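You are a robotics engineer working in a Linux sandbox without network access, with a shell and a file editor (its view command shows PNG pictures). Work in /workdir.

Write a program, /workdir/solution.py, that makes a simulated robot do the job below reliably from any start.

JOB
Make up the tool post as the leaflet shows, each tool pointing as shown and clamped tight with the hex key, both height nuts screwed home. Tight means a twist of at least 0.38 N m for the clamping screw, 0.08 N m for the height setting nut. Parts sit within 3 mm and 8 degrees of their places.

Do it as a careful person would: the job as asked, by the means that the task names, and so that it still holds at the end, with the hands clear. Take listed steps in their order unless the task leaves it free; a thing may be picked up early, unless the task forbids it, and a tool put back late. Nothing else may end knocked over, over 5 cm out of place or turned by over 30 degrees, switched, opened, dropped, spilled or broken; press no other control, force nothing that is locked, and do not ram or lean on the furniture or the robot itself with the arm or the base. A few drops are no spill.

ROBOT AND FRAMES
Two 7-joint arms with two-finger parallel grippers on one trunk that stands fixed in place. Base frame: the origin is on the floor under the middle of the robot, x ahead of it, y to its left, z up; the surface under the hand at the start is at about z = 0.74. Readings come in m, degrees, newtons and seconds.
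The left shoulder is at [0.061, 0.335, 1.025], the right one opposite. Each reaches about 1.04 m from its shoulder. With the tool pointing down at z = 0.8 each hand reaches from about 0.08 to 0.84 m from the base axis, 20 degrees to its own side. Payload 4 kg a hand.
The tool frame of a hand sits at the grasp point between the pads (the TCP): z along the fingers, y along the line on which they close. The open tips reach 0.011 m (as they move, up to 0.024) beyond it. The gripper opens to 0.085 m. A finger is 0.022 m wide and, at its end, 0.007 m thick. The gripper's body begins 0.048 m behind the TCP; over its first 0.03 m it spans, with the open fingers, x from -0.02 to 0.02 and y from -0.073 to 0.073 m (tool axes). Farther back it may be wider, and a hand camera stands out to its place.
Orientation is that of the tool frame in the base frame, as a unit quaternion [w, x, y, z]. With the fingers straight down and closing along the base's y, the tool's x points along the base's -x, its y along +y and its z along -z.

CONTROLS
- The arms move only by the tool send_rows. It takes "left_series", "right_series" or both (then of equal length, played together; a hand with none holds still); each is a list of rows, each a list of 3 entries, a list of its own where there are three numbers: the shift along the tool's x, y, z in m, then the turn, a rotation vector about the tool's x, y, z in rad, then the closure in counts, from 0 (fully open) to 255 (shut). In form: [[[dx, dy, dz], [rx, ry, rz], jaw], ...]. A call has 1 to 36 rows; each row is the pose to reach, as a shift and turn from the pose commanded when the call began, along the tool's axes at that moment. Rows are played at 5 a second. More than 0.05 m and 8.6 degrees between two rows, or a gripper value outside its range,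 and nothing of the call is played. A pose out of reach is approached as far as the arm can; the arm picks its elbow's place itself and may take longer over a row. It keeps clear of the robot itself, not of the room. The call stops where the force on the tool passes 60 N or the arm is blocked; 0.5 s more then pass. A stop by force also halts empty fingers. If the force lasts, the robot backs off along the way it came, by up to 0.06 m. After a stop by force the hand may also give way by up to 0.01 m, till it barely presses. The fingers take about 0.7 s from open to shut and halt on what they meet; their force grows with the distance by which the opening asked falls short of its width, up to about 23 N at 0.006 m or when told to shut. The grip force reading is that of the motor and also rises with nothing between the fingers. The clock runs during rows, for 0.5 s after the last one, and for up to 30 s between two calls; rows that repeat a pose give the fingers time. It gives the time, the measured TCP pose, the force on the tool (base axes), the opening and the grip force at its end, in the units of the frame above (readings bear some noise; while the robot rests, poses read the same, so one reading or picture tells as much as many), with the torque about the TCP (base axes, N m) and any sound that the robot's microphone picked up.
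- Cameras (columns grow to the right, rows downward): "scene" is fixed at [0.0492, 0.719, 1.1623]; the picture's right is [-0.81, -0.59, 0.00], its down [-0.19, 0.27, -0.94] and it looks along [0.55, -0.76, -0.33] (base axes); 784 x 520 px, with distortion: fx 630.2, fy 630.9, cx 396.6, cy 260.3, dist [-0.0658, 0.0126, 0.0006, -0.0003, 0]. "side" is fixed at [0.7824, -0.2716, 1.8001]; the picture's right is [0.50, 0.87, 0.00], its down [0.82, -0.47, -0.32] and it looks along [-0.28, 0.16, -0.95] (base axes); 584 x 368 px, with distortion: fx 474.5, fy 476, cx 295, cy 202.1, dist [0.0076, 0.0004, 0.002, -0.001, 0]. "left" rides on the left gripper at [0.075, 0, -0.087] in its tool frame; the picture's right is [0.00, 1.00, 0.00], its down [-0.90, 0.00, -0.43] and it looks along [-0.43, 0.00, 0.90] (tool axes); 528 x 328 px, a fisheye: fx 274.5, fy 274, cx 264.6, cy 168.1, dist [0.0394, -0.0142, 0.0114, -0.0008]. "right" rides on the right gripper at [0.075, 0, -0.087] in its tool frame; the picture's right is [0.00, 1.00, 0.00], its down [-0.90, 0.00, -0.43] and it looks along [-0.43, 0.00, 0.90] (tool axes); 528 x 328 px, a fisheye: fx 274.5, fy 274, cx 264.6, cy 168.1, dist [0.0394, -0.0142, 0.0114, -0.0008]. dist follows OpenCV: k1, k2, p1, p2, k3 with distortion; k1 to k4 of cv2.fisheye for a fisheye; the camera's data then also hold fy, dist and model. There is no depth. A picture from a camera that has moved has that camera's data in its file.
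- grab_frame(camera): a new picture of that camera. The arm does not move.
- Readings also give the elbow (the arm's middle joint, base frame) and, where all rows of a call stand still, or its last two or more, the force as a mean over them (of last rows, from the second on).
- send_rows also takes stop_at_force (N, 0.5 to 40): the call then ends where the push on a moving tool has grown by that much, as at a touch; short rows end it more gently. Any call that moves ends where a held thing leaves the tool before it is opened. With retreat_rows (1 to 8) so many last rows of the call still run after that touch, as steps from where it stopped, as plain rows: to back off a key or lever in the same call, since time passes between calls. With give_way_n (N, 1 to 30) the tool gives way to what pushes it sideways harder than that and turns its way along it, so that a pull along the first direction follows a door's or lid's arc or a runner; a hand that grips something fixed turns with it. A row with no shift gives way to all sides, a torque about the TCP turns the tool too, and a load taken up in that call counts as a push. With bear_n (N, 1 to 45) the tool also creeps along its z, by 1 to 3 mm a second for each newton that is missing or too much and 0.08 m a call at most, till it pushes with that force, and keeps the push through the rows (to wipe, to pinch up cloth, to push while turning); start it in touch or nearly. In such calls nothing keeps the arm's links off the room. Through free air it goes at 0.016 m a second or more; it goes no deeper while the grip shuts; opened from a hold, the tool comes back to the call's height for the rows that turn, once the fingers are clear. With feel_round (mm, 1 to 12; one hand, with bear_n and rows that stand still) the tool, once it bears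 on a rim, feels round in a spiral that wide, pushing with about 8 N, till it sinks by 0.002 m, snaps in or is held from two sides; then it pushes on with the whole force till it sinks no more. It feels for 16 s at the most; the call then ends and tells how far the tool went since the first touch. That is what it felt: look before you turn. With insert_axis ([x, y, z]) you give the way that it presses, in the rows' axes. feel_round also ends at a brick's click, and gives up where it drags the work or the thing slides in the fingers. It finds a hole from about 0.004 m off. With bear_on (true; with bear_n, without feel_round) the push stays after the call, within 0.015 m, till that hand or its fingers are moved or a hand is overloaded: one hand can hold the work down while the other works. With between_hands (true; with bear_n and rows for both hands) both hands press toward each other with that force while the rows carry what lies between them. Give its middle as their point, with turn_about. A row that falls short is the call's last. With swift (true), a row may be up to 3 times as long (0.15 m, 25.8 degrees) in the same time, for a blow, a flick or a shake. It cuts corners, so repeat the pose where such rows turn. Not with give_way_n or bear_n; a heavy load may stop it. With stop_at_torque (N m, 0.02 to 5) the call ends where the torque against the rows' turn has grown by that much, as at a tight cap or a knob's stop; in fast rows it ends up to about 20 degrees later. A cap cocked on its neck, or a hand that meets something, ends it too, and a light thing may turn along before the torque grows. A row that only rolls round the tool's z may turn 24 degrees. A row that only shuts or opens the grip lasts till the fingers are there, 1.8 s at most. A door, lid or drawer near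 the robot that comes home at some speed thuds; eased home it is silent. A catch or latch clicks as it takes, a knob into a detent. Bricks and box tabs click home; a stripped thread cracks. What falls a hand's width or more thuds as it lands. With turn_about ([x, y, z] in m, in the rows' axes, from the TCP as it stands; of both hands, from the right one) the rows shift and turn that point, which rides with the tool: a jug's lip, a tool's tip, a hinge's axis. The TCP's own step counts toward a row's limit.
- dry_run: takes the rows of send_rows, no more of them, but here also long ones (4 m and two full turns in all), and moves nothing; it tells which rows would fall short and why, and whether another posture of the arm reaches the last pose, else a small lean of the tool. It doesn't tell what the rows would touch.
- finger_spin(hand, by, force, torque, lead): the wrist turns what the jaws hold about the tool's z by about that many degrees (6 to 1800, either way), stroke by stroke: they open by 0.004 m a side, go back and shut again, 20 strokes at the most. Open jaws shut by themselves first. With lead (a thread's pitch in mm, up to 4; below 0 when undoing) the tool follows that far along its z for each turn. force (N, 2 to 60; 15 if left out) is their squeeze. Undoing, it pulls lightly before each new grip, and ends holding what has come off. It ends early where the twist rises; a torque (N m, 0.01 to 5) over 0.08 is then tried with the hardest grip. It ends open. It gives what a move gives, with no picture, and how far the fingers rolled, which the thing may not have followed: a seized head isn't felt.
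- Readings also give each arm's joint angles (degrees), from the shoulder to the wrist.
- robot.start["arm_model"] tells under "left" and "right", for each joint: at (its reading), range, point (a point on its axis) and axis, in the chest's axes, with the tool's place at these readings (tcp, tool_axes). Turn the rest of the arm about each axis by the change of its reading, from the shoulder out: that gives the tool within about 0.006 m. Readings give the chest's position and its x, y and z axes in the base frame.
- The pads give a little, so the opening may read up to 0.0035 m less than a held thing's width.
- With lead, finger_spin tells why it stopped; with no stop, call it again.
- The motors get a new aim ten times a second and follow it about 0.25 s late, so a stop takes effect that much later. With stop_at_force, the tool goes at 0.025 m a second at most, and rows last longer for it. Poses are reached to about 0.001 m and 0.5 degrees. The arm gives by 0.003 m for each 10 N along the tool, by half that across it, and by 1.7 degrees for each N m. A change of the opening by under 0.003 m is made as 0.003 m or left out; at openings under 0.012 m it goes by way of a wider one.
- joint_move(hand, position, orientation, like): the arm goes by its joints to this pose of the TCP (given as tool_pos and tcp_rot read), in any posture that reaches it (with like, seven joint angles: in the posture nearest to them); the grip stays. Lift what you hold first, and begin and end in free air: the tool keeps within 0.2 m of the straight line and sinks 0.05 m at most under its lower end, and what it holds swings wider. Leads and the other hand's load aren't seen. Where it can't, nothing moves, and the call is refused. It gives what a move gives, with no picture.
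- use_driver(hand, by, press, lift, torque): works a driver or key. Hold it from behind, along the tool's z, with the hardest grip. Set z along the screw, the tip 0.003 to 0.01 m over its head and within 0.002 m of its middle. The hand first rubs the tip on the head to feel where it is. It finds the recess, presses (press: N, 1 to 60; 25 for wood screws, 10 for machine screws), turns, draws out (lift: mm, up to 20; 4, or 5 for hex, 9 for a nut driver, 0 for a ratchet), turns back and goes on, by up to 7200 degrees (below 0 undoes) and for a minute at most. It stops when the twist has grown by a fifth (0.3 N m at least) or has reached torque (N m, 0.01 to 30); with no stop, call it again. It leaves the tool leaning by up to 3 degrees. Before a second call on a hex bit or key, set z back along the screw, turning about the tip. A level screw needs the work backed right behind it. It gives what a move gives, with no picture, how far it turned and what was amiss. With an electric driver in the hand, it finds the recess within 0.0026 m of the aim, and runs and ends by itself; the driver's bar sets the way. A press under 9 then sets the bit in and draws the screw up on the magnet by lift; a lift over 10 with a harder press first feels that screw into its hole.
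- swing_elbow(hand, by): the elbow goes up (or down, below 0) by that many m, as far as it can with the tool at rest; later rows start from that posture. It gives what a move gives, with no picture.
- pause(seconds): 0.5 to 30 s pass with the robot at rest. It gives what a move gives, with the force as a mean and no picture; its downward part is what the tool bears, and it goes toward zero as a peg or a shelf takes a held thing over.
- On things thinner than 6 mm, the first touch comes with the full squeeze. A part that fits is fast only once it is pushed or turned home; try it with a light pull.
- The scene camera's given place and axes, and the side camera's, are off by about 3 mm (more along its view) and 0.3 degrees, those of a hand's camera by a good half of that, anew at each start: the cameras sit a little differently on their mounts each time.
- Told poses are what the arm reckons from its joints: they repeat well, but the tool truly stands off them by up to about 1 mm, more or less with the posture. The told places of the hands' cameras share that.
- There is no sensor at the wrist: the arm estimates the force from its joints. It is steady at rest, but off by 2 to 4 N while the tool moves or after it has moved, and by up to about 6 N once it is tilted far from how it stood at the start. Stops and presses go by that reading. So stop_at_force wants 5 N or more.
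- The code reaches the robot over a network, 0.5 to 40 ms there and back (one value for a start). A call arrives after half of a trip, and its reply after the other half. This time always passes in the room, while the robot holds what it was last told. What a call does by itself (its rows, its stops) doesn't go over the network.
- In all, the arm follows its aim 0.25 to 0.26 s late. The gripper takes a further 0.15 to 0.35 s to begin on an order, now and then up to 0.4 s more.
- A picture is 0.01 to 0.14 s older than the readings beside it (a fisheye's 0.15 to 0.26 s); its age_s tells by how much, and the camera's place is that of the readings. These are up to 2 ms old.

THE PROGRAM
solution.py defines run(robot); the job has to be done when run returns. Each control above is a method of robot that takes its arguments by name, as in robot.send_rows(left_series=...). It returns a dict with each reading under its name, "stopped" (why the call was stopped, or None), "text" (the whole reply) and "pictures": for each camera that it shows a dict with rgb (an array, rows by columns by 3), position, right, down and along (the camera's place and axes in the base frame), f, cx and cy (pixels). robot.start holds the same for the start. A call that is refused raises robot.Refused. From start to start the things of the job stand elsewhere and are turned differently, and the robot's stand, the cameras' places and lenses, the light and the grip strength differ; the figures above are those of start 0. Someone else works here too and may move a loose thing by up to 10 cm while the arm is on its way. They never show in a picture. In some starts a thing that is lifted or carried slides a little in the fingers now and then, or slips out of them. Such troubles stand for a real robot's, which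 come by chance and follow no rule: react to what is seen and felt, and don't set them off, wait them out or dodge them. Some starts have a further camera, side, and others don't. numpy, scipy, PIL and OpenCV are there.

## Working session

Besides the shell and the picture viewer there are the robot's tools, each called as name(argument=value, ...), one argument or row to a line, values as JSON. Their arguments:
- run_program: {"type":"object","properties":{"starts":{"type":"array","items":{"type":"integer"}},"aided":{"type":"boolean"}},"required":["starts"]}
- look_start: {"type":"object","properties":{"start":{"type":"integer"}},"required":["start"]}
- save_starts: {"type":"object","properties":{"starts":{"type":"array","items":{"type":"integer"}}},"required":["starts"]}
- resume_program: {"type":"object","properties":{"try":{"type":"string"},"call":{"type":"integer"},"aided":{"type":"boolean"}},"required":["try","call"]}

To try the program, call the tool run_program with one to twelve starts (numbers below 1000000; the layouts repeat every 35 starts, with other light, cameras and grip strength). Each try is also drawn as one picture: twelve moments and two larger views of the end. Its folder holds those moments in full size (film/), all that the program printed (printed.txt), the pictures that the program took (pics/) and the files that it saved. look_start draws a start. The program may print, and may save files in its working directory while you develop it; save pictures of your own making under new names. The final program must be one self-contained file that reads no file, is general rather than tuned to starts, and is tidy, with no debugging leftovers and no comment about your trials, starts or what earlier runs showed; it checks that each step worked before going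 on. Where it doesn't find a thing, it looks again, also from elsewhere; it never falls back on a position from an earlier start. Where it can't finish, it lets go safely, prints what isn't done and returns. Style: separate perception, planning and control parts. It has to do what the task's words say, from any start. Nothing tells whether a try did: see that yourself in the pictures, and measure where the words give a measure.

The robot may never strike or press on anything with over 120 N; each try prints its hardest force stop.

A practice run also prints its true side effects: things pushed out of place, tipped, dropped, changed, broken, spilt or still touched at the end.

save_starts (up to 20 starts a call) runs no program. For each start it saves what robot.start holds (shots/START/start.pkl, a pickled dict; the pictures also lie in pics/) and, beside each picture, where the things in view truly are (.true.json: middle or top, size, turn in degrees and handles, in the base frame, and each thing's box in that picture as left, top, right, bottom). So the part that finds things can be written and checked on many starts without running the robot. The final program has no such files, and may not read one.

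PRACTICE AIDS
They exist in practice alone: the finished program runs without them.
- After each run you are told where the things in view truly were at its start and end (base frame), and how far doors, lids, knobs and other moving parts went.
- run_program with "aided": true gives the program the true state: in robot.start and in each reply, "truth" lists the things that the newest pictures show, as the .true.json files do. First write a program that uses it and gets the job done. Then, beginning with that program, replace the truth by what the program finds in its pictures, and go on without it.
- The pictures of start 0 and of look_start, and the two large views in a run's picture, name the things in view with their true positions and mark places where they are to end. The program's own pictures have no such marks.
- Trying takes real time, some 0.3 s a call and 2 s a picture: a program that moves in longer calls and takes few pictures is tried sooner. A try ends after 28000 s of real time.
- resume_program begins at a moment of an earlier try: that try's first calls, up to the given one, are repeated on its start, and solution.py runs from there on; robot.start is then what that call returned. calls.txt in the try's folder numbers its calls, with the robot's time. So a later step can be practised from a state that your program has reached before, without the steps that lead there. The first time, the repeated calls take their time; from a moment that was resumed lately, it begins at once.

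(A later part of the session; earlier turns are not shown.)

```bash
cd /workdir && cat runs/056_start126/printed.txt; awk '$4!="send_rows"{printf "%s:%d%s ", $1,$2,($4=="grab_frame"?"":"F")}' runs/056_start126/calls.txt | cut -c300-3000
```

```text
fit the near right screw: a screw is not where it should be
tighten the near right screw: a key is not where it should be
tighten the near right screw: a key is not where it should be
The tool post is made up.
:292 196:312 199:317 202:322 206:327 210:333 214:340 221:350 226:359 230:363 234:370 238:376 242:384 249:396 254:408 257:412 260:418 264:424 268:431 284:455 287:459 291:468 295:474 299:483 316:514 320:519 324:528 329:535 333:540 352:565 357:575 361:580 365:586 369:592 373:598 394:628 398:634 401:638 405:646 409:652 413:657 420:727F 421:798F 422:855F 431:866 435:871 439:880 443:886 447:893 454:901 458:905 462:915 466:922 470:931 477:940 482:1009F 483:1080F 484:1126F 496:1146 500:1151 504:1158 508:1164 512:1169 521:1184 526:1254F 527:1324F 528:1369F 541:1390 545:1394 549:1402 553:1408 557:1414 564:1422 568:1427 572:1438 576:1444 579:1447 582:1450 585:1452 588:1455 591:1458 594:1463 598:1468 602:1476 606:1482 610:1491 619:1509 624:1577F 625:1648F 626:1699F 636:1712 640:1717 646:1729 650:1735 657:1752 659:1754 666:1762 671:1775 674:1779 719:1860 722:1866 733:1881 736:1885 785:1978 788:1983 799:1997 802:2002 842:2060 845:2066 856:2081 859:2086 919:2205 922:2210 936:2229 939:2239F 942:2243 945:2246 949:2251 952:2255 955:2258 958:2264 962:2269 968:2284 972:2290 983:2305 986:2307 989:2310 992:2312 995:2315 998:2318 1001:2323 1005:2328 1009:2333 1013:2339 1020:2355 1022:2356 1030:2366 1036:2379 1039:2383 1087:2466 1090:2471 1103:2497 1105:2499 1112:2507 1118:2522 1128:2539 1132:2543 1136:2549 1140:2554 1144:2560 1148:2566 1152:2570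 1162:2595 1164:2669F 1165:2740F 1166:2764F 1179:2784 1183:2790 1187:2797 1191:2803 1195:2810 1205:2827 1209:2832 1213:2838 1217:2844 1221:2849 1231:2874 1233:2948F 1234:3020F 1235:3041F 1245:3051 1248:3054 1262:3089 1265:3093 1268:3096 1271:3099 1283:3123 1286:3127 
```

```bash
cd /workdir; ls; wc -l src/*; cmp solution.py v/final_056.py; cat src/80_fitting.py
```

```text
__pycache__
build.sh
ctx.py
data.py
dev.py
devhooks.py
e1.py
e2.py
e3.py
e4.py
e5.py
e6.py
e7.py
e8.py
e90.py
e91.py
e92.py
e93.py
e94.py
e95.py
e96.py
ed.py
ev.sh
exp.py
exp2.py
f.sh
fi.sh
inject.py
k.sh
lint.py
mont.py
mountL0.pkl
mounts.pkl
p1.py
p2.py
p2.sh
p3.py
p4.py
p5.py
p6.py
p7.py
pics
pk.py
pr.sh
r.sh
runs
shapefit.py
shapes_dev.py
shots
solution.py
src
start0
t1.py
t10.py
t11.py
t12.py
t13.py
t2.py
t20.py
t21.py
t22.py
t23.py
t24.py
t3.py
t30.py
t31.py
t32.py
t33.py
t34.py
t35.py
t36.py
t4.py
t40.py
t41.py
t42.py
t43.py
t44.py
t45.py
t46.py
t47.py
t48.py
t49.py
t5.py
t50.py
t51.py
t52.py
t53.py
t54.py
t55.py
t6.py
t60.py
t61.py
t62.py
t7.py
t70.py
t71.py
t72.py
t73.py
t74.py
t75.py
t76.py
t77.py
t78.py
t79.py
t8.py
t80.py
t81.py
t82.py
t83.py
t84.py
t85.py
t86.py
t87.py
t88.py
t89.py
t9.py
t90.py
t91.py
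t92.py
t93.py
v
wrap.py
xh.py
    99 src/00_head.py
   143 src/10_solids.py
   110 src/12_shapes.py
   252 src/20_view.py
    23 src/25_coarse.py
   188 src/27_relief.py
   386 src/30_parts.py
    80 src/31_comb.py
    94 src/32_key.py
   125 src/35_world.py
    72 src/40_reach.py
   115 src/42_terrain.py
    73 src/44_grasps.py
   286 src/46_plan.py
   178 src/60_arm.py
   235 src/70_crew.py
   216 src/72_handling.py
   351 src/80_fitting.py
   190 src/84_key.py
    98 src/86_shove.py
    73 src/90_job.py
    80 src/base0.py
    50 src/cam.py
  3517 total


# ======================================================================================================
# The job
# ======================================================================================================

class Seat:
    """A part's place in the block's frame, as the leaflet shows it; a turn by `period` degrees leaves it the same."""

    def __init__(self, kind, side, position, yaw=0, period=360):
        self.kind, self.side = kind, side
        self.poses = [pose(np.array(position) * MM, rot(Z, yaw + more)) for more in range(0, 360, period)]
        self.T = self.poses[0]
        row = '' if kind is not SCREWS else 'far ' if position[0] > 0 else 'near '
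        self.name = f'the {row}{"left" if side > 0 else "right"} {kind.name}'


# Of two screws, that one comes first whose turning drags the tool against the back of its slot.
SEATS = [*[Seat(PLUNGERS, side, (0, side * 41, 46), -90 * side) for side in BOTH],
         *[Seat(SPINDLES, side, (0, side * 21, 48), 30, 60) for side in BOTH],
         *[Seat(HOLDERS, side, (0, side * 60, 30.3), 90 * side) for side in BOTH],
         *[Seat(TOOLS, side, (side * 8, side * 67.3, 39), 90 - 90 * side) for side in BOTH],
         *[Seat(SCREWS, side, (x, side * 68.5, 52), 0, 30) for side in BOTH for x in (-26 * side, 26 * side)],
         *[Seat(NUTS, side, (0, side * 56, 76.5), 0, 30) for side in BOTH]]
SPINDLE_SEATS, SCREW_SEATS = ([seat for seat in SEATS if seat.kind is kind] for kind in (SPINDLES, SCREWS))

HOLDER_TOP = 30.3 + HOLDER_HEIGHT
SCREW_SINK, NUT_SINK, THREAD = 0.0075, 0.0073, 1.25    # how far each runs down its thread; the pitch in millimetres


class Fitter(Porter):
    """Putting each kind of part in its seat."""

    def place(self, seat):
        return self.world.block.T @ seat.T

    def fetch(self, seat, via, leads=None, height=0.0):
        """Get hold of a part for a seat; gives the arm, and the pose in the block's frame that the part is to take."""
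        part = self.spare(seat.kind, self.place(seat)[:3, 3] + seat.side * 0.2 * Y)
        block = self.world.block.T
        places = [shifted(block @ T, height * Z) for T in seat.poses]
        step = self.bring(part, Goal(places, leads or fitting_leads(seat.kind), block[:3, :3] @ via))
        return step.arm, shifted(inverse(block) @ step.T, -height * Z)

    def line_up(self, arm, T):
        """Bring the held part to a pose in the block's frame, and take a last look at both."""
        self.go(arm, arm.carrying(self.world.block.T @ T))
        view = arm.look()
        self.sight(view)
        self.gauge(arm, view)

    def insert(self, arm, T, out, mouth, depth, spiral, play=0.0015):
        """Slide the held part towards the pose T, against the direction `out` (both in the block's frame).

        It meets its hole at the distance `mouth` from there, and has to get to the distance `depth`.
        """
        self.line_up(arm, shifted(T, (mouth + 0.009) * out))
        place, out = self.world.block.T @ T, self.world.block.T[:3, :3] @ out
        start = arm.carrying(shifted(place, (mouth + 0.003) * out))
        arm.glide(start, step=0.005, rest=2)

        def short():
            return (arm.held.T - place)[:3, 3] @ out - depth

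        arm.move(-short() * out, step=0.003, stop_at_force=7)
        note('insert', (inverse(self.world.block.T) @ arm.held.T)[:3, 3] / MM, short() / MM)
        for _ in range(2):
            if short() > play:
                arm.bear([arm.T] * 10, 8, -out, feel_round=spiral, insert_axis=(-out @ arm.T[:3, :3]).tolist())
                note('felt', (inverse(self.world.block.T) @ arm.held.T)[:3, 3] / MM, short() / MM)
            if short() > play:
                arm.push(shifted(arm.T, -short() * out), 10)
        if short() > play:
            arm.move((mouth + 0.009 - depth - short()) * out, step=0.004)
            raise Trouble(f'the {arm.held.kind.name} did not go in')

    def let_go(self, arm, seat, T, slack=SLACK):
        part = arm.held
        arm.release(slack)
        part.seat, part.T = seat, self.world.block.T @ T
        return part

    def examine(self, arm, part, shift_mm, facing=None, shape=None, spot=None):
        """Look at a fitted part, or at that `shape` of it; gives the view, and how far it lies off its seat."""
        views = self.close_views(arm, part.middle if spot is None else apply(part.T, spot), 1, 0.16, facing)
        if not views:
            raise Trouble(f'the {part.kind.name} cannot be looked at')
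        self.sight(views[0])
        body = Body(shape or part.shape, part.T)
        refit(body, views, shift_mm, 1, self.world.bodies([part]), (6, 4, 2.5, 1.5), slack=0.1)
        part.T, part.match = body.T, body.match
        error = (inverse(self.world.block.T) @ part.T - part.seat.T)[:3, 3]
        note('examine', error / MM, part.match, view=views[0], bodies=[body, *self.world.bodies([part])])
        return views[0], error

    def fitted(self, seat):
        return next((part for part in self.world.parts if part.seat is seat), None)

    def presume_seated(self, part):
        """A part that has left the fingers at its seat may have dropped into it."""
        seat = next((seat for seat in SEATS if seat.kind is part.kind and not self.fitted(seat)), None)
        if seat and not part.seat and np.linalg.norm((part.T - self.place(seat))[:2, 3]) < 0.015:
            part.seat, part.T = seat, self.place(seat)

    def fit_plunger(self, seat):
        out = seat.side * Y
        if not self.fitted(seat):
            arm, T = self.fetch(seat, 0.017 * out)
            self.insert(arm, T, out, 0.02, 0.012, 3, play=0.002)
            arm.push(shifted(arm.T, -0.005 * self.world.block.T[:3, :3] @ out), 6, step=0.002)
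            note('deeper', (inverse(self.world.block.T) @ arm.held.T)[:3, 3] / MM, arm.force)
            self.let_go(arm, seat, T)
            arm.move(self.world.block.T[:3, :3] @ out * 0.022)
        self.press_flush(self.fitted(seat))

    def press_flush(self, plunger):
        """Push a plunger home with the side of the shut fingers, and see that it fills its hole."""
        block, side = self.world.block.T, plunger.seat.side
        out, face = side * block[:3, 1], apply(block, np.array([0, side * 50.9, 48]) * MM)
        arm = self.arm_near(face)
        goal = self.upright(arm, face + 0.032 * out, 0, [heading(out), heading(-out)])
        self.go(arm, goal, 0.0)
        proud = arm.push(shifted(goal, -0.023 * out), 8) - 0.002
        note('flush', proud / MM, arm.force)
        arm.glide(goal, step=0.01)
        plunger.T = self.place(plunger.seat)
        view, _ = self.examine(arm, plunger, 0.3, out)
        warmth = view.sample(view.tint, view.project(apply(plunger.T, PLUNGER_FACE))[None])[0, :, 1].mean()
        note('warmth', warmth)
        if warmth < 0.25:
            raise Missing(plunger)
        if proud > 0.0015:
            raise Trouble('the plunger stands proud')

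    def fit_spindle(self, seat):
        arm = self.arm_near(self.place(seat)[:3, 3])
        if not self.fitted(seat):
            arm, T = self.fetch(seat, 0.035 * Z)
            self.insert(arm, T, Z, 0.0276, arm.grasp.lead[2, 3], 3, play=0.002)
            self.let_go(arm, seat, T)
            arm.move(0.03 * Z)
        spindle = self.fitted(seat)
        view, _ = self.examine(arm, spindle, 1, Z)
        if spindle.match < 0.42:
            raise Missing(spindle)
        if self.fitted(SEATS[-1]) and FORCE: self.square_up(spindle)    # dev
        if abs(find_turn(view, self.place(seat))) > 3.5:
            self.square_up(spindle)

    def square_up(self, spindle):
        """Feel for the flats of a spindle's head, and turn them as the leaflet shows."""
        place = self.place(spindle.seat)
        arm = self.arm_near(place[:3, 3])
        yaws = heading(place[:3, 0]) + np.arange(0, 360, 60)
        square = self.upright(arm, apply(place, 0.037 * Z), 0.021, yaws, [spindle])
        self.go(arm, shifted(square, 0.02 * Z), 0.021)
        arm.push(square, 10)
        for turn in (0, 16, -16, 30, 8, -8, 23, -23):
            arm.glide(turned(square, rot(Z, turn), square[:3, 3]))
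            arm.set_jaw(SHUT)
            on_flats = 0.012 < arm.width < 0.0146
            note('square', turn, arm.width / MM)
            if on_flats:
                arm.glide(square, turn=4, rest=2)
            arm.set_jaw(jaw_for(0.021))
            if on_flats:
                break
        arm.move(0.02 * Z)
        if not on_flats:
            raise Trouble('the spindle could not be turned square')

    def fit_holder(self, seat):
        if not self.fitted(seat):
            arm, T = self.fetch(seat, 0.047 * Z)
            self.insert(arm, T, Z, 0.0457, 0.006, 3, play=0.003)
            self.let_go(arm, seat, T, 0.01)
            arm.move(0.02 * Z)
        stud = apply(self.place(seat), np.array([STUD_X, 0, 55]) * MM)
        height = self.feel_height(self.arm_near(stud), stud, 12)
        if height < -0.003:
            raise Missing(self.fitted(seat))
        if height > 0.002:
            raise Trouble('the holder has not slid home')

    def fit_tool(self, seat):
        if not self.fitted(seat):
            self.slot_tool(seat)
        tool = self.fitted(seat)
        arm = self.arm_near(self.place(seat)[:3, 3])
        beyond = -0.5 * MM
        for play in (0.0022, 0.0025, 0.0028):
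            self.nudge_tool(arm, tool, beyond)
            view, error = self.examine(arm, tool, (2.5, 1.5, 0.3), Z, TOOL_ENDS, INSERT[0])
            note('insert shows', insert_shows(tool, [view], ()))
            if tool.match < 0.3 or insert_shows(tool, [view], ()) < 0:
                raise Missing(tool)
            if np.linalg.norm(error) < play:
                return
            beyond += np.clip(-error[0] - 1.5 * MM, 0, 2 * MM)
        raise Trouble('the tool does not lie in its place')

    def bed_tool(self, arm, T):
        """Press the held tool on its holder's top, which lays it level in the fingers and tells how high it hangs."""
        along = arm.grasp.point[0] * X
        bed = pose(np.array([-30, np.sign(T[1, 3]) * 71, HOLDER_TOP]) * MM, T[:3, :3]) @ pose(-along)
        self.go(arm, self.world.block.T @ shifted(bed, 0.035 * Z) @ arm.grasp.T)
        view = arm.look()
        self.sight(view)
        self.gauge(arm, view)
        bed = self.world.block.T @ bed
        slid = apply(arm.grasp.T @ arm.grip, arm.grasp.point)[0] - along[0]
        arm.glide(shifted(bed @ arm.grasp.T, 0.012 * Z), step=0.008)
        left = arm.push(shifted(bed @ arm.grasp.T, -0.004 * Z), 8, step=0.003)
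        note('bed', left / MM - 4, slid / MM, arm.force)
        rise = arm.T[2, 3] - (bed @ arm.grasp.T)[2, 3]
        arm.grip = arm.first_grip = inverse(arm.grasp.T) @ pose([slid, 0, -rise])
        arm.move(0.004 * Z, step=0.002)
        if not 0.002 < left < 0.009:
            arm.move(0.03 * Z)
            self.lay_aside(arm.held)
            raise Trouble('the tool has slid in the fingers')
        return slid

    def slot_tool(self, seat):
        """Swing a tool sideways into its slot, held towards the end that faces the robot; that end goes in first."""
        end = -seat.side
        leads = {grasp: lead for grasp, lead in fitting_leads(TOOLS).items() if grasp.point[0] * end > 0}
        arm, T = self.fetch(seat, np.array([32, seat.side * 8, 63]) * MM, leads)
        slid = self.bed_tool(arm, T)
        lead = shifted(arm.grasp.lead, slid * X)
        pivot = (0.042 * end - 0.008 - lead[0, 3]) * X

        def aside(out, yaw, rise=0.0):
            swung = shifted(lead @ turned(np.eye(4), rot(Z, -end * yaw), pivot), np.array([0, out, rise]) * MM)
            return arm.carrying(self.world.block.T @ T @ swung)

        width, clear = arm.width, aside(21, 8, 32)
        arm.glide(clear, step=0.008, turn=3)
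        for rise in (0, 0.9, -0.9):
            arm.glide(aside(19, 8, rise), step=0.008, rest=2)
            left = arm.push(aside(9, 8, rise), 9)
            if left < 0.002:
                left = arm.push(aside(-0.3, -0.7, rise), 9)
            note('slot', rise, left / MM, (inverse(self.world.block.T) @ arm.held.T)[:3, 3] / MM, arm.width / MM, arm.force)
            if arm.distance(aside(-0.3, -0.7, rise)) < 0.002 and arm.width < width + 0.0006:
                self.let_go(arm, seat, T @ pose(lead[0, 3] * X))
                arm.move(0.035 * Z)
                return
            arm.glide(aside(19, 8, rise), step=0.005)
        arm.glide(clear, step=0.008)
        raise Trouble('the tool did not go into its slot')

    def nudge_tool(self, arm, tool, beyond):
        """Push a tool along its slot, away from the robot, to its place or a little beyond.

        Its square end is pushed with the shut fingers, steering it against the back of the slot; its point is caught in
        a gap between them.
        """
        block, seat = self.world.block.T, tool.seat
        end, y, gap, steer = (-45.8, 67.8, 0.0, -3) if seat.side > 0 else (-56.8, -67.5, 0.005, 0)
        behind, way = max(0.0, (seat.T - inverse(block) @ tool.T)[0, 3]), block[:3, :3] @ level(steer)
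        edge = block @ pose(np.array([end, y, 44]) * MM + beyond * X, rot(Z, steer) @ rot(Y, -10) @ DOWN)
        edge = edge @ pose(np.array([11, 0, -tip_reach(0)]) * MM)
        goal, back = min([edge, edge @ pose(rotation=rot(Z, 180))], key=arm.reach.strain), -(behind + 0.011) * way
        self.go(arm, shifted(goal, back + 0.02 * Z), gap)
        if arm.push(shifted(goal, back), 10, step=0.01) < 0.003:
            arm.push(goal, 10)
            tool.T = shifted(self.place(seat), (arm.T - goal)[:3, 3] @ block[:3, 0] * block[:3, 0])
        note('nudged', (arm.T - goal)[:3, 3] / MM, arm.force, arm.width / MM)
        arm.play([shifted(arm.T, -0.008 * way + z * Z) for z in (0, 0.01, 0.025)])

    def fit_screw(self, seat):
        height = None
        if not self.fitted(seat):
            arm, T = self.fetch(seat, 0.017 * Z, height=SCREW_SINK + MM)
            self.insert(arm, T, Z, 0.0157, SCREW_SINK - MM, 2.5, play=0.0045)
            self.let_go(arm, seat, T)
            height = SCREW_SINK
        self.run_down(self.fitted(seat), height, 0.0045, lead=1.0)

    def fit_nut(self, seat):
        height = None
        if not self.fitted(seat):
            arm, T = self.fetch(seat, 0.013 * Z, height=NUT_SINK)
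            self.start_nut(arm, T)
            self.let_go(arm, seat, T)
            height = NUT_SINK - MM
        self.run_down(self.fitted(seat), height, 0.007, lead=THREAD, torque=0.17)

    def start_nut(self, arm, T):
        """Set the held nut on its stud and turn it until the thread holds against a light pull."""
        self.line_up(arm, shifted(T, 0.02 * Z))
        place = self.world.block.T @ T
        for _ in range(3):
            goal = arm.carrying(shifted(place, (NUT_SINK + 0.005) * Z))
            arm.glide(goal, step=0.005)
            arm.play([turned(goal, rot(Z, turn), place[:3, 3]) for turn in np.linspace(0, arm.roll + 150, 36)[1:]])
            arm.move(-0.007 * Z, step=0.002, stop_at_force=6)
            start = arm.T
            arm.bear([shifted(turned(start, rot(Z, -8 * k), place[:3, 3]),
                              1.3 * MM * max(0.0, 1 - k / 18) * level(50 * k)) for k in range(1, 37)], 5)
            seated = arm.T
            arm.move(0.004 * Z, step=0.001, stop_at_force=7)
            rise = arm.T[2, 3] - seated[2, 3]
            note('nut', (inverse(self.world.block.T) @ seated @ arm.grip)[:3, 3] / MM, rise / MM, arm.force)
            if rise < 0.003:
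                return
            arm.move(0.012 * Z)
            self.gauge(arm)
        raise Trouble('the nut did not catch its thread')

    def stand_up(self, arm, width):
        """A loose screw leans in its hole; two grips a quarter turn apart set it upright."""
        arm.set_jaw(SHUT)
        arm.set_jaw(jaw_for(width))
        arm.glide(turned(arm.T, rot(arm.T[:3, 2], -math.copysign(90, arm.roll)), arm.T[:3, 3]), rest=1)

    def run_down(self, part, height, depth, **options):
        """Spin a screw or a nut down with the finger tips, `depth` below its top, until it bears.

        `height` is how far it has to go, if that is known. A screw also bears if it is down and the fingers slip on it.
        """
        length = part.shape.corners[:, 2].max()
        for _ in range(4):
            top, stopped = apply(self.place(part.seat), length * Z), None
            arm = self.arm_near(top)
            if height is not None:
                loose = part.kind is SCREWS and height > 0.006
                width = GRASPS[part.kind][0].width + SLACK * (1 + loose)
                grip = self.upright(arm, top + (height - depth) * Z, width, but=[part])
                there = [a for a in self.arms if angle(a.T[:3, 2], -Z) < 5 and a.distance(grip) < 0.004]
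                if there:
                    arm = there[0]
                else:
                    self.go(arm, shifted(grip, 0.02 * Z), width)
                    self.sight(arm.look())
                    top, before = apply(self.place(part.seat), length * Z), top
                    arm.push(shifted(grip, top - before), 8)
                if loose:
                    self.stand_up(arm, width)
                stopped = next(filter(None, (arm.twirl(1500, **options) for _ in range(4))), None)
                arm.move(0.02 * Z)
            slipping = 'shut on nothing' in (stopped or '') or not stopped and height is not None and height < 0.0015
            height = self.feel_height(arm, top)
            if height < -0.003:
                raise Missing(part)
            if (stopped and 'nothing' not in stopped and height < 0.0015
                    or part.kind is SCREWS and slipping and height < 0.0008):
                part.snug = True
                return
        raise Trouble(f'the {part.kind.name} did not run down its thread')
```

```bash
cd /workdir; cat src/30_parts.py; cat src/90_job.py
```

```text
# Tints: a range of brightness and a range of warmth.
DARK, COPPER, SILVER = ((-3, -0.15), (-0.4, 0.3)), ((-1, 0.5), (0.55, 2)), ((-0.6, 1.5), (-0.1, 0.35))
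WOOD = ((-0.3, 2), (0.3, 2))
BUSY = 0.055


class Kind:
    """A sort of loose part: how many there are, how they look and lie, and the turns that leave them the same."""

    def __init__(self, shape, count, tints, heights, lies, twins=(np.eye(3),), round_=False):
        self.shape, self.name, self.count, self.tints, self.stances = shape, shape.name, count, tints, lies
        self.heights = heights
        self.twins = [turned(np.eye(4), rotation, shape.middle) for rotation in twins]
        self.round = round_
        self.seen = 0.32 if tints is SILVER else 0.42    # close pictures show at least this share of its edges

    def tinted(self, tints):
        """Whether these tints, one for each view, may be those of such a part."""
        (darkest, brightest), (coldest, warmest) = self.tints
        wider = (darkest - 0.4, brightest + 0.1), (coldest - 0.1, warmest + 0.1)
        return len(tints) > 0 and in_range(np.median(tints, 0), wider)


def leaning(*slants, floors=(0, BOARD_TOP)):
    return [Stance(pitch, roll, floors=floors, leaning=True) for pitch, roll in slants]


PLUNGERS = Kind(PLUNGER, 2, COPPER, (15, 24), [Stance(period=180), Stance(90, period=90), *leaning((30, 0), (0, 30))],
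                [rot(Z, a) @ rot(X, b) for a in (0, 180) for b in (0, 90, 180, 270)])
SPINDLES = Kind(SPINDLE, 2, SILVER, (18, 27, 42, 54),
                [Stance(period=60), Stance(82), Stance(180, period=1),
                 *leaning((15, 0), (65, 0), (100, 0))], [rot(Z, 60 * k) for k in range(6)])
HOLDERS = Kind(HOLDER, 2, DARK, (36, 45, 84),
               [Stance(), Stance(90), Stance(-90), Stance(roll=90), Stance(roll=-90),
                *leaning((16, 0), (-16, 0), (0, 9), (0, -9), (75, 0), (-75, 0), (105, 0), (-105, 0), floors=(0, 5))])
TOOLS = Kind(TOOL, 2, DARK, (12, 21, 27), [Stance(floors=(0, BOARD_TOP, 16)), *leaning((7, 0), (-7, 0), (15, 0))])
SCREWS = Kind(SCREW, 4, SILVER, (9, 18, 27, 39), [Stance(period=1), Stance(180, period=1), Stance(82),
                                                  *leaning((50, 0), (65, 0), (105, 0), (120, 0))], round_=True)
NUTS = Kind(NUT, 2, SILVER, (21, 30, 39), [Stance(period=1), Stance(180, period=1), Stance(98),
                                           *leaning((20, 0), (75, 0), (115, 0))], round_=True)
KEYS = Kind(KEY, 1, DARK, (6, 15, 21), [Stance(roll=roll, floors=(0, BOARD_TOP, 16)) for roll in (90, -90)]
            + leaning((0, 80), (0, 100), (0, -80), (0, -100), floors=(0, 8)))
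KINDS = (HOLDERS, TOOLS, KEYS, NUTS, SPINDLES, PLUNGERS, SCREWS)
SMALL = KINDS[3:]


class Part(Body):
    def __init__(self, kind, T):
        super().__init__(kind.shape, T)
        self.kind = kind
        self.worth = 0.0    # ranks it among rival finds
        self.seat = None    # where on the block it has been fitted
        self.snug = False   # whether it has been run down its thread
        self.views = []     # close views of it as it lies now
        self.failures = collections.Counter()    # of the grasps that were tried on it


def best_views(views, body, count, others=()):
    """The views that show most of a body."""
    some = body.shape.skin[::max(1, len(body.shape.skin) // 12)]
    points = apply(body.T, (body.shape.middle + some) / 2)
    worth = []
    for view in views:
        seen = view.contains(view.project(points))
        seen[seen] = ~view.hidden(points[seen], others)
        worth.append(seen.mean() / np.linalg.norm(view.eye - body.middle) ** 2)
    return [views[k] for k in np.argsort(worth)[::-1][:count] if worth[k] > 0.3 * max(worth)]


def refit(body, views, shift_mm, turn_degrees, others=(), reaches=(4, 2.5, 1.5), slack=0.3):
    """Fit a body to the views; gives the covariance. The cameras may give way by `slack` millimetres meanwhile."""
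    moves = Freedom(pose(body.middle), shift_mm, turn_degrees)
    links = [Link(body, view, [moves], [Freedom(None, slack, slack / 10)], others) for view in views]
    spread = adjust(links, reaches)[:6, :6] if links else np.eye(6)
    body.match, body.evidence = agreement(body, views, others)
    for link in links:
        link.view.T = link.view_start
    return spread


def flat_pose(part, others, bench):
    """The pose near its own in which a part lies flat on the bench, on a board or in a socket; None if it leans."""
    up = part.T[2, :3]
    ups = [twin[:3, :3] @ stance.rotation[2]
           for stance in part.kind.stances if not stance.leaning for twin in part.kind.twins]
    if part.kind is TOOLS:
        ups += [Y, -Y]
    if part.kind.tints is SILVER:
        ups = [math.hypot(*u[:2]) * level(heading(up)) + u[2] * Z for u in ups]
    nearest = min(ups, key=lambda u: angle(u, up))
    T = turned(part.T, spin(swing(part.T[:3, :3] @ nearest, Z)), part.middle)
    floors = [SOCKET_FLOOR] if socketed(T, others) else [0, BOARD_TOP, 16]
    drops = bench + MM * np.array(floors) - apply(T, part.shape.corners)[:, 2].min()
    drop = drops[np.argmin(abs(drops))]
    slant, rise = (25, 0.006) if alone(part, others) else (7, 0.003)
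    return shifted(T, drop * Z) if angle(nearest, up) < slant and abs(drop) < rise else None


def alone(part, others):
    """Whether a small part has nothing near it to lean on."""
    points = apply(part.T, part.shape.skin)
    return part.kind in SMALL and not any(
        apply(body.T, solid.corners)[:, 2].max() > points[:, 2].min() + 0.004
        and solid.depth(apply(inverse(body.T), points)).min() < 0.003
        for body in others if overlap(part, body) > -0.004 for solid in body.shape.solids)


def refine(part, views, others, bench):
    """Fit a part to close views, lying flat unless it looks clearly better otherwise."""
    free = Part(part.kind, part.T)
    refit(free, views, 2, 4, others, (6, 4, 2.5, 1.5))
    flats = [Part(part.kind, T) for T in (flat_pose(fit, others, bench) for fit in (part, free)) if T is not None]
    for flat in flats:
        refit(flat, views, (2, 2, 0.1), (0.1, 0.1, 4), others, (5, 3, 1.5))
    doubt = 0.08 if borne(free, others, bench, 0.0015) and not alone(free, others) else 0.4
    best = max([free, *flats], key=lambda p: p.match - doubt * (p is free))
    sunk = max(0.0, bench - apply(best.T, part.shape.corners)[:, 2].min())
    part.T = shifted(best.T, sunk * Z)
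    part.match = best.match if sunk < 0.003 else agreement(part, views, others)[0]


def locate(part, views, others, bench):
    """Refine a part's pose, also from starts round about it, lest the fit cling to a shadow or to a wrong slant."""
    starts = [shifted(part.T, 0.006 * level(azimuth)) for azimuth in range(0, 360, 60)]
    refine(part, views, others, bench)
    if part.kind in SMALL and part.match < 0.6:
        starts += [T for T, _, _ in comb(part.kind, views, part.middle, 0.012, others, bench, 4)]
    for _ in range(3):
        if part.match < (0.55 if part.kind.tints is SILVER else 0.65):
            starts += [turned(part.T, rot(axis, turn), part.middle) for axis in part.T[:3, :3].T for turn in (-20, 20)]
            starts += [shifted(part.T, 0.008 * s * unit(part.middle - view.eye)) for view in views[:2] for s in BOTH]
            starts += [part.T @ pose(rotation=rot(Z, turn)) for turn in (-70, -45, 45, 70) if part.kind is KEYS]
        rivals, starts = [Part(part.kind, T) for T in starts], []
        for rival in rivals:
            refine(rival, views, others, bench)
        best = max([part, *rivals],
                   key=lambda fit: fit.match + 0.03 * (fit is part) + 0.2 * borne(fit, others, bench, 0.004))
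        if best is part:
            break
        part.T = best.T
        refine(part, views, others, bench)


def gauge_grip(part, tool, grasp, grip, views, others, shift_mm=(0.4, 0.7, 0.25), swing_degrees=0.5):
    """Fit a held part to pictures, from a guess of its pose in the tool frame.

    The shifts are level between the pads, across them, and down. The part's size in a picture may not set its distance.
    """
    fit = Part(part.kind, tool @ grip)
    pinch = pose(apply(fit.T, grasp.point), frame(downhill(tool), tool[:3, 1]))
    moves = Freedom(pinch, shift_mm, (0.5, swing_degrees, 0.7))
    zooms = [Freedom(pose(view.eye, frame(fit.middle - view.eye, tool[:3, 1])), (0, 0, 3), 0) for view in views]
    links = [Link(fit, view, [moves], [zoom], others) for view, zoom in zip(views, zooms)]
    adjust(links, (5, 3, 2, 1.5))
    fit.match = agreement(fit, views, others)[0]
    for link in links:
        link.view.T = link.view_start
    return fit


def downhill(tool):
    """The steepest way down in the plane of the pads."""
    return unit(tool[2, 1] * tool[:3, 1] - Z)


def gauge_slide(part, tool, grasp, grip, views, others):
    """The likeliest fit of a held part that has slid down between the pads, or swung about them."""
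    fits = []
    for drop, turn in itertools.product((0, 3, 6, 9), (0, -6, 6, -13, 13, -22, 22)):
        slid = shifted(turned(grip, rot(Y, turn), apply(grip, grasp.point)), drop * MM * downhill(tool) @ tool[:3, :3])
        fits.append(gauge_grip(part, tool, grasp, slid, views, others, (0.5, 0.7, 1.2), 2))
        fits[-1].match -= 0.004 * abs(turn)
    return max(fits, key=lambda fit: fit.match)


def find_head(view, T):
    """The middle of the top of a screw that stands about at the pose T; None if the view does not show it."""
    top = Body(SCREW_TOP, T)
    refit(top, [view], (1.5, 1.5, 0.01), 0.01, (), (5, 3, 2, 1.5), slack=0.01)
    return apply(top.T, 0.028 * Z) if top.match > 0.5 else None


def find_turn(view, T):
    """By how much a spindle's head is turned from the pose T; 30 degrees, the most, if the view does not show it."""
    tops = [Body(SPINDLE_TOP, T @ pose(rotation=rot(Z, yaw))) for yaw in (-20, 0, 20)]
    for top in tops:
        refit(top, [view], (1.5, 1.5, 0.01), (0.01, 0.01, 12), (), (5, 3, 2, 1.5))
    best = max(tops, key=lambda top: top.match)
    note('turn', wrap(6 * heading((inverse(T) @ best.T)[:3, 0])) / 6, best.match)
    return wrap(6 * heading((inverse(T) @ best.T)[:3, 0])) / 6 if best.match > 0.45 else 30


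def find_key_tip(views, guess):
    """Where the key's dark end stands out beyond the pads, in the tool frame and level with the guess; or None."""
    corners = np.array([(1.73, -3, -12), (1.73, -3, 0), (3.46, 0, 0), (1.73, 3, 0), (1.73, 3, -12)]) * MM
    rim = np.linspace(corners[:-1], corners[1:], 10, axis=1)[:, 1:-1]
    pads = np.linspace([(11, -4.1, 8), (11, 4.1, 8)], [(11, -4.1, 22), (11, 4.1, 22)], 8, axis=1) * MM
    outward = np.array([-Y, level(-30), level(30), Y, -Y, Y])[:, None] * 0.6 * MM
    tips = guess + grid_points((-0.004, 0.004), (-0.0025, 0.0025), 0.1 * MM, 0).reshape(-1, 1, 1, 3)
    points, scores = np.concatenate([tips + rim, tips * Y + pads], 1), 0
    for view in views:
        sides = (view.project(apply(view.tool, points + s * outward)).reshape(len(tips), -1, 2) for s in BOTH)
        outer, inner = (view.sample(view.tint, pixels) for pixels in sides)
        scores = scores + (outer - inner)[..., 0].clip(-0.5, 0.8).reshape(points.shape[:3]).mean(2) / len(views)
    best = scores.sum(1).argmax()
    note('tip', tips[best, 0, 0] / MM, scores[best])
    return tips[best, 0, 0] if scores[best, 1:3].mean() > 0.2 else None


def agreement(body, views, others=()):
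    """The share of a body's edges that the pictures show, and their length in millimetres beyond chance."""
    traces = [Trace(body, view, 2, others) for view in views]
    fresh = [view.fresh[tuple(np.round(t.pixels).astype(int).T[::-1])] for view, t in zip(views, traces)]
    total = sum(t.length @ f for t, f in zip(traces, fresh))
    if total < 20:
        return 0.0, 0.0
    share = sum(t.match() * f @ t.length for t, f in zip(traces, fresh)) / total
    return share, (share - 0.3) * np.mean([f.sum() for f in fresh]) * body.shape.step / MM


def tint_of(body, views, others=()):
    """The tint of a body's surface in each view that shows it."""
    tints = []
    for view in views:
        points = apply(body.T, body.shape.skin)
        points = points[view.contains(view.project(points))]
        points = points[~view.hidden(points, [body, *others])]
        if len(points) > 3:
            tints.append(np.median(view.sample(view.tint, view.project(points)[None])[0], 0))
    return np.array(tints).reshape(-1, 2)


def overlap(a, b):
    """How deep two bodies reach into each other; below zero, the gap between them."""
    if np.linalg.norm(a.middle - b.middle) > a.shape.radius + b.shape.radius + 0.005:
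        return -0.005
    points = apply(inverse(b.T) @ a.T, a.shape.bulk)
    depth = -b.shape.depth(points)
    for hole in b.shape.holes:
        depth = np.minimum(depth, hole.depth(points))
    return depth.max()


def borne(body, others, bench, play):
    """Whether a body rests on something and reaches into nothing, give or take the play."""
    deepest = max(bench - apply(body.T, body.shape.corners)[:, 2].min(), *[overlap(body, other) for other in others])
    return abs(deepest) < play


def find_fixture(relief, views, shape, cells, yaws, others=()):
    """A thing that stands flat on the bench at one of the cells; None if there is none."""
    bodies = []
    for T, _ in search(relief, shape, Stance(floors=[0]), cells, 3, yaws):
        bodies.append(Body(shape, pose(np.r_[T[:2, 3], relief.bench], rot(Z, heading(T[:3, 0])))))
        refit(bodies[-1], best_views(views, bodies[-1], 5, others), (3, 3, 0.3), (0, 0, 2), others)
    best = max(bodies, key=lambda body: body.match, default=None)
    return best if best and best.match > 0.35 else None


def insert_shows(tool, views, others):
    """Above zero if the views show a golden spot where this pose of a tool has its insert, below zero if they don't."""
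    vote = 0.0
    for view in views:
        points = apply(tool.T, INSERT)
        points = points[view.contains(view.project(points))]
        points = points[~view.hidden(points, [tool, *others])]
        if len(points) > 2:
            gold = view.sample(view.warm_spots, view.project(points)[None])[0]
            vote += len(points) / len(INSERT) * (2 * np.clip(gold / 0.25, 0, 1).mean() - 1)
    return vote


def settle_tool(tool, views, others):
    """Tell which end of a tool is the point and which face bears the gold insert."""
    variants = []
    for flip, roll in itertools.product((0, 180), (0, 90, 180, 270)):
        T = tool.T @ turned(np.eye(4), rot(Z, flip) @ rot(X, roll), TOOL.middle)
        slid = [Body(TOOL_TIPS, T @ pose(x * MM * X)) for x in np.arange(-12, 13, 1.5)]
        variant = Part(TOOLS, max(slid, key=lambda tips: agreement(tips, views[:3], others)[0]).T)
        refit(variant, views, 1.5, 2, others, (3, 1.5))
        worth = variant.match + agreement(Body(TOOL_TIPS, variant.T), views, others)[0]
        variants.append((worth + 0.3 * np.clip(insert_shows(variant, views, others), -1.5, 1.5), variant))
    tool.T = max(variants, key=lambda item: item[0])[1].T


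def explain(kinds, relief, views, cells, others):
    """The part that best explains what is seen above a patch of cells, or None."""
    best = None
    for slanted in (False, True):
        for kind in kinds:
            for stance in (s for s in kind.stances if s.leaning == slanted):
                most = 1 if stance.period < 100 else 4 if kind.tints is SILVER and not slanted else 2
                for T, _ in search(relief, kind.shape, stance, cells, most,
                                   possible=lambda T: borne(Body(kind.shape, T), others, relief.bench, 0.0035)):
                    part = Part(kind, T)
                    shown = best_views(views, part, 5, others)
                    refit(part, shown, stance.shift_mm, stance.turn_degrees, others)
                    part.worth = part.evidence * part.match * (0.8 if slanted else 1)
                    if (part.match > 0.42 and (best is None or part.worth > best.worth)
                            and borne(part, others, relief.bench, 0.003) and kind.tinted(tint_of(part, shown, others))):
                        best = part
        if best and best.match > (0.55 if best.kind.tints is SILVER else 0.7):
            break
    if best and best.kind is TOOLS:
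        settle_tool(best, best_views(views, best, 6, others), others)
    return best


def sockets_of(body):
    """The sockets of a board: the kind of part that each takes, and the pose of that part in it."""
    return [(SPINDLES if bore > 10 else SCREWS, body.T @ pose(np.array([SOCKET_X, side * y, SOCKET_FLOOR]) * MM))
            for side, shape in BOARDS.items() if body.shape is shape for y, _, _, bore in SOCKETS]


def socketed(T, bodies):
    """Whether a part at this pose stands in a socket of one of the bodies."""
    return any(np.linalg.norm((T - socket)[:2, 3]) < 0.004 for body in bodies for _, socket in sockets_of(body))


def in_sockets(board, views, others):
    """The parts that stand in the sockets of a board."""
    for kind, T in sockets_of(board):
        parts = [Part(kind, T @ pose(rotation=rot(Z, yaw))) for yaw in ((0,) if kind.round else (0, 15, 30, 45))]
        shown = [] if any(overlap(parts[0], o) > 0.002 for o in others) else best_views(views, parts[0], 5, others)
        for part in parts:
            refit(part, shown, (0.7, 0.7, 0.3), (0.5, 0.5, 8), others)
        part = max(parts, key=lambda p: p.match)
        if part.match > 0.45 and kind.tinted(tint_of(part, shown, others)):
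            yield part


def find_parts(wanted, views, known, bench, low, high, areas=(), tops=()):
    """Find so many parts of each kind, the large ones first; they may lie on slabs or on the shapes of `tops`."""
    for view in views:
        view.discount([])
    found = [part for board in known for part in in_sockets(board, views, known)
             if wanted.get(part.kind) and between(part.middle, low, high)]
    for group, radius in (((HOLDERS, TOOLS, KEYS), 0.06), ((PLUNGERS,), 0.016), ((NUTS, SPINDLES, SCREWS), 0.02)):
        counts = {kind: wanted.get(kind, 0) - sum(p.kind is kind for p in found) for kind in group}
        counts = {kind: count for kind, count in counts.items() if count > 0}
        if counts:
            for view in views:
                view.discount([*known, *found], areas, tops)
            storeys = 30 if HOLDERS in counts and high[1] - low[1] < 0.5 else 20    # a dropped holder may stand on end
            found += find_group(counts, radius, Relief(views, bench, low, high, storeys), views, [*known, *found], tops)
    if wanted.get(KEYS) and not any(part.kind is KEYS and part.match > 0.72 for part in found):
        rest = [part for part in found if part.kind is not KEYS]
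        key = find_key(views, [*known, *rest], bench, low, high, areas)
        found = [*rest, key] if key else [part for part in found if part in rest or part.match > 0.55]
    for view in views:
        view.discount([])
    return found


def find_group(counts, radius, relief, views, known, tops):
    """Find parts of kinds that look alike, in patches of that radius, from the busiest on."""
    kinds, parts = list(counts), []
    cells = relief.cells({h for kind in kinds for h in kind.heights}, kinds[0].tints, BUSY, round(radius / 0.003))
    cells = cells[outside(cells, [body for body in known if body.shape not in SLABS and not tops])]
    for _ in range(2 * sum(counts.values()) + 8):
        if not len(cells) or all(sum(p.kind is k and p.match > 0.5 for p in parts) >= counts[k] for k in kinds):
            break
        weights = relief.busy_at(cells)
        crowd = cKDTree(cells).query_ball_point(cells, radius / 3)
        distance = np.linalg.norm(cells - cells[np.argmax([weights[near].sum() for near in crowd])], axis=1)
        part = explain(kinds, relief, views, cells[distance < radius], [*known, *parts])
        lacking = [kind for kind in kinds if kind in SMALL and sum(p.kind is kind for p in parts) < counts[kind]]
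        if not part and weights[distance < radius].max() > 1.5 * BUSY:
            part = find_small(lacking, views, cells[distance < radius].mean(0), [*known, *parts], relief.bench)
        keep = distance > radius / 2
        if part:
            parts.append(part)
            keep = (distance > radius / 10) & outside(cells, [part], radius / 3)
        cells = cells[keep]
    parts.sort(key=lambda part: -part.worth)
    return [part for kind in kinds for part in [p for p in parts if p.kind is kind][:counts[kind]]]


def outside(cells, bodies, margin=0.004):
    """Which cells of the bench lie clear of the bodies, as seen from above."""
    clear = np.ones(len(cells), bool)
    for body in bodies:
        clear &= cKDTree(apply(body.T, body.shape.skin)[:, :2]).query(cells[:, :2])[0] > margin
    return clear


class Job(Mover):
    """The leaflet's steps in their order, each tried again when it goes wrong."""

    def steps(self):
        fit = {PLUNGERS: self.fit_plunger, SPINDLES: self.fit_spindle, HOLDERS: self.fit_holder, TOOLS: self.fit_tool,
               SCREWS: self.fit_screw, NUTS: self.fit_nut}
        fitting = [(f'fit {seat.name}', functools.partial(fit[seat.kind], seat)) for seat in SEATS]
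        return [('find the things', self.survey), ('draw the block within reach', self.draw_in), *fitting[:-2],
                *[(f'tighten {seat.name}', functools.partial(self.tighten, seat)) for seat in SCREW_SEATS],
                ('put the key back', self.return_key), *fitting[-2:],
                *[(f'check {seat.name}', functools.partial(self.fit_spindle, seat)) for seat in SPINDLE_SEATS],
                ('put the block back', self.push_back)]

    def attempt(self, name, action, tries=10):
        """Tells whether the action got done."""
        trouble = None
        for failures in range(tries):
            note('STEP', name, failures, job=self)
            try:
                if trouble:
                    self.recover(trouble, failures)
                action()
                return True
            except Trouble as error:
                print(f'{name}: {error}')
                trouble = error
        return False

    def recover(self, trouble, failures):
        if isinstance(trouble, Missing):
            self.presume_seated(trouble.part)
            self.look_for(trouble.part, failures > 1)
        elif failures % 2 == 0 and self.world.home is not None:
            self.empty_hands()
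            if failures % 4 == 0:
                self.search_all()

    def empty_hands(self):
        """Put down what is held; where that fails, it may not sit in the fingers as it is thought to."""
        try:
            for arm in self.arms:
                if arm.held and arm.held.kind is KEYS:
                    self.return_key()
                elif arm.held:
                    self.lay_aside(arm.held)
        except Trouble:
            for arm in self.arms:
                if arm.held:
                    self.set_down(arm)
            raise

    def let_be(self):
        """Put down whatever is held, see that the block is in its place, and take both hands away."""
        if any(arm.held for arm in self.arms):
            self.attempt('put down what is held', self.empty_hands, 2)
        if self.world.home is not None and not any(arm.held for arm in self.arms):
            self.attempt('leave the block in its place', self.push_back, 1)
        for arm in self.arms:
            self.attempt(f'take the {arm.side} hand away', functools.partial(self.park, arm), 2)

    def carry_out(self):
        steps = self.steps()
        steps = steps[getattr(self, 'first', 0):]    # dev
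        while steps and self.attempt(*steps[0]):
            steps.pop(0)
        self.let_be()
        print('Not done: ' + ', '.join(name for name, _ in steps) if steps else 'The tool post is made up.')


def run(robot):
    Job(robot).carry_out()
```

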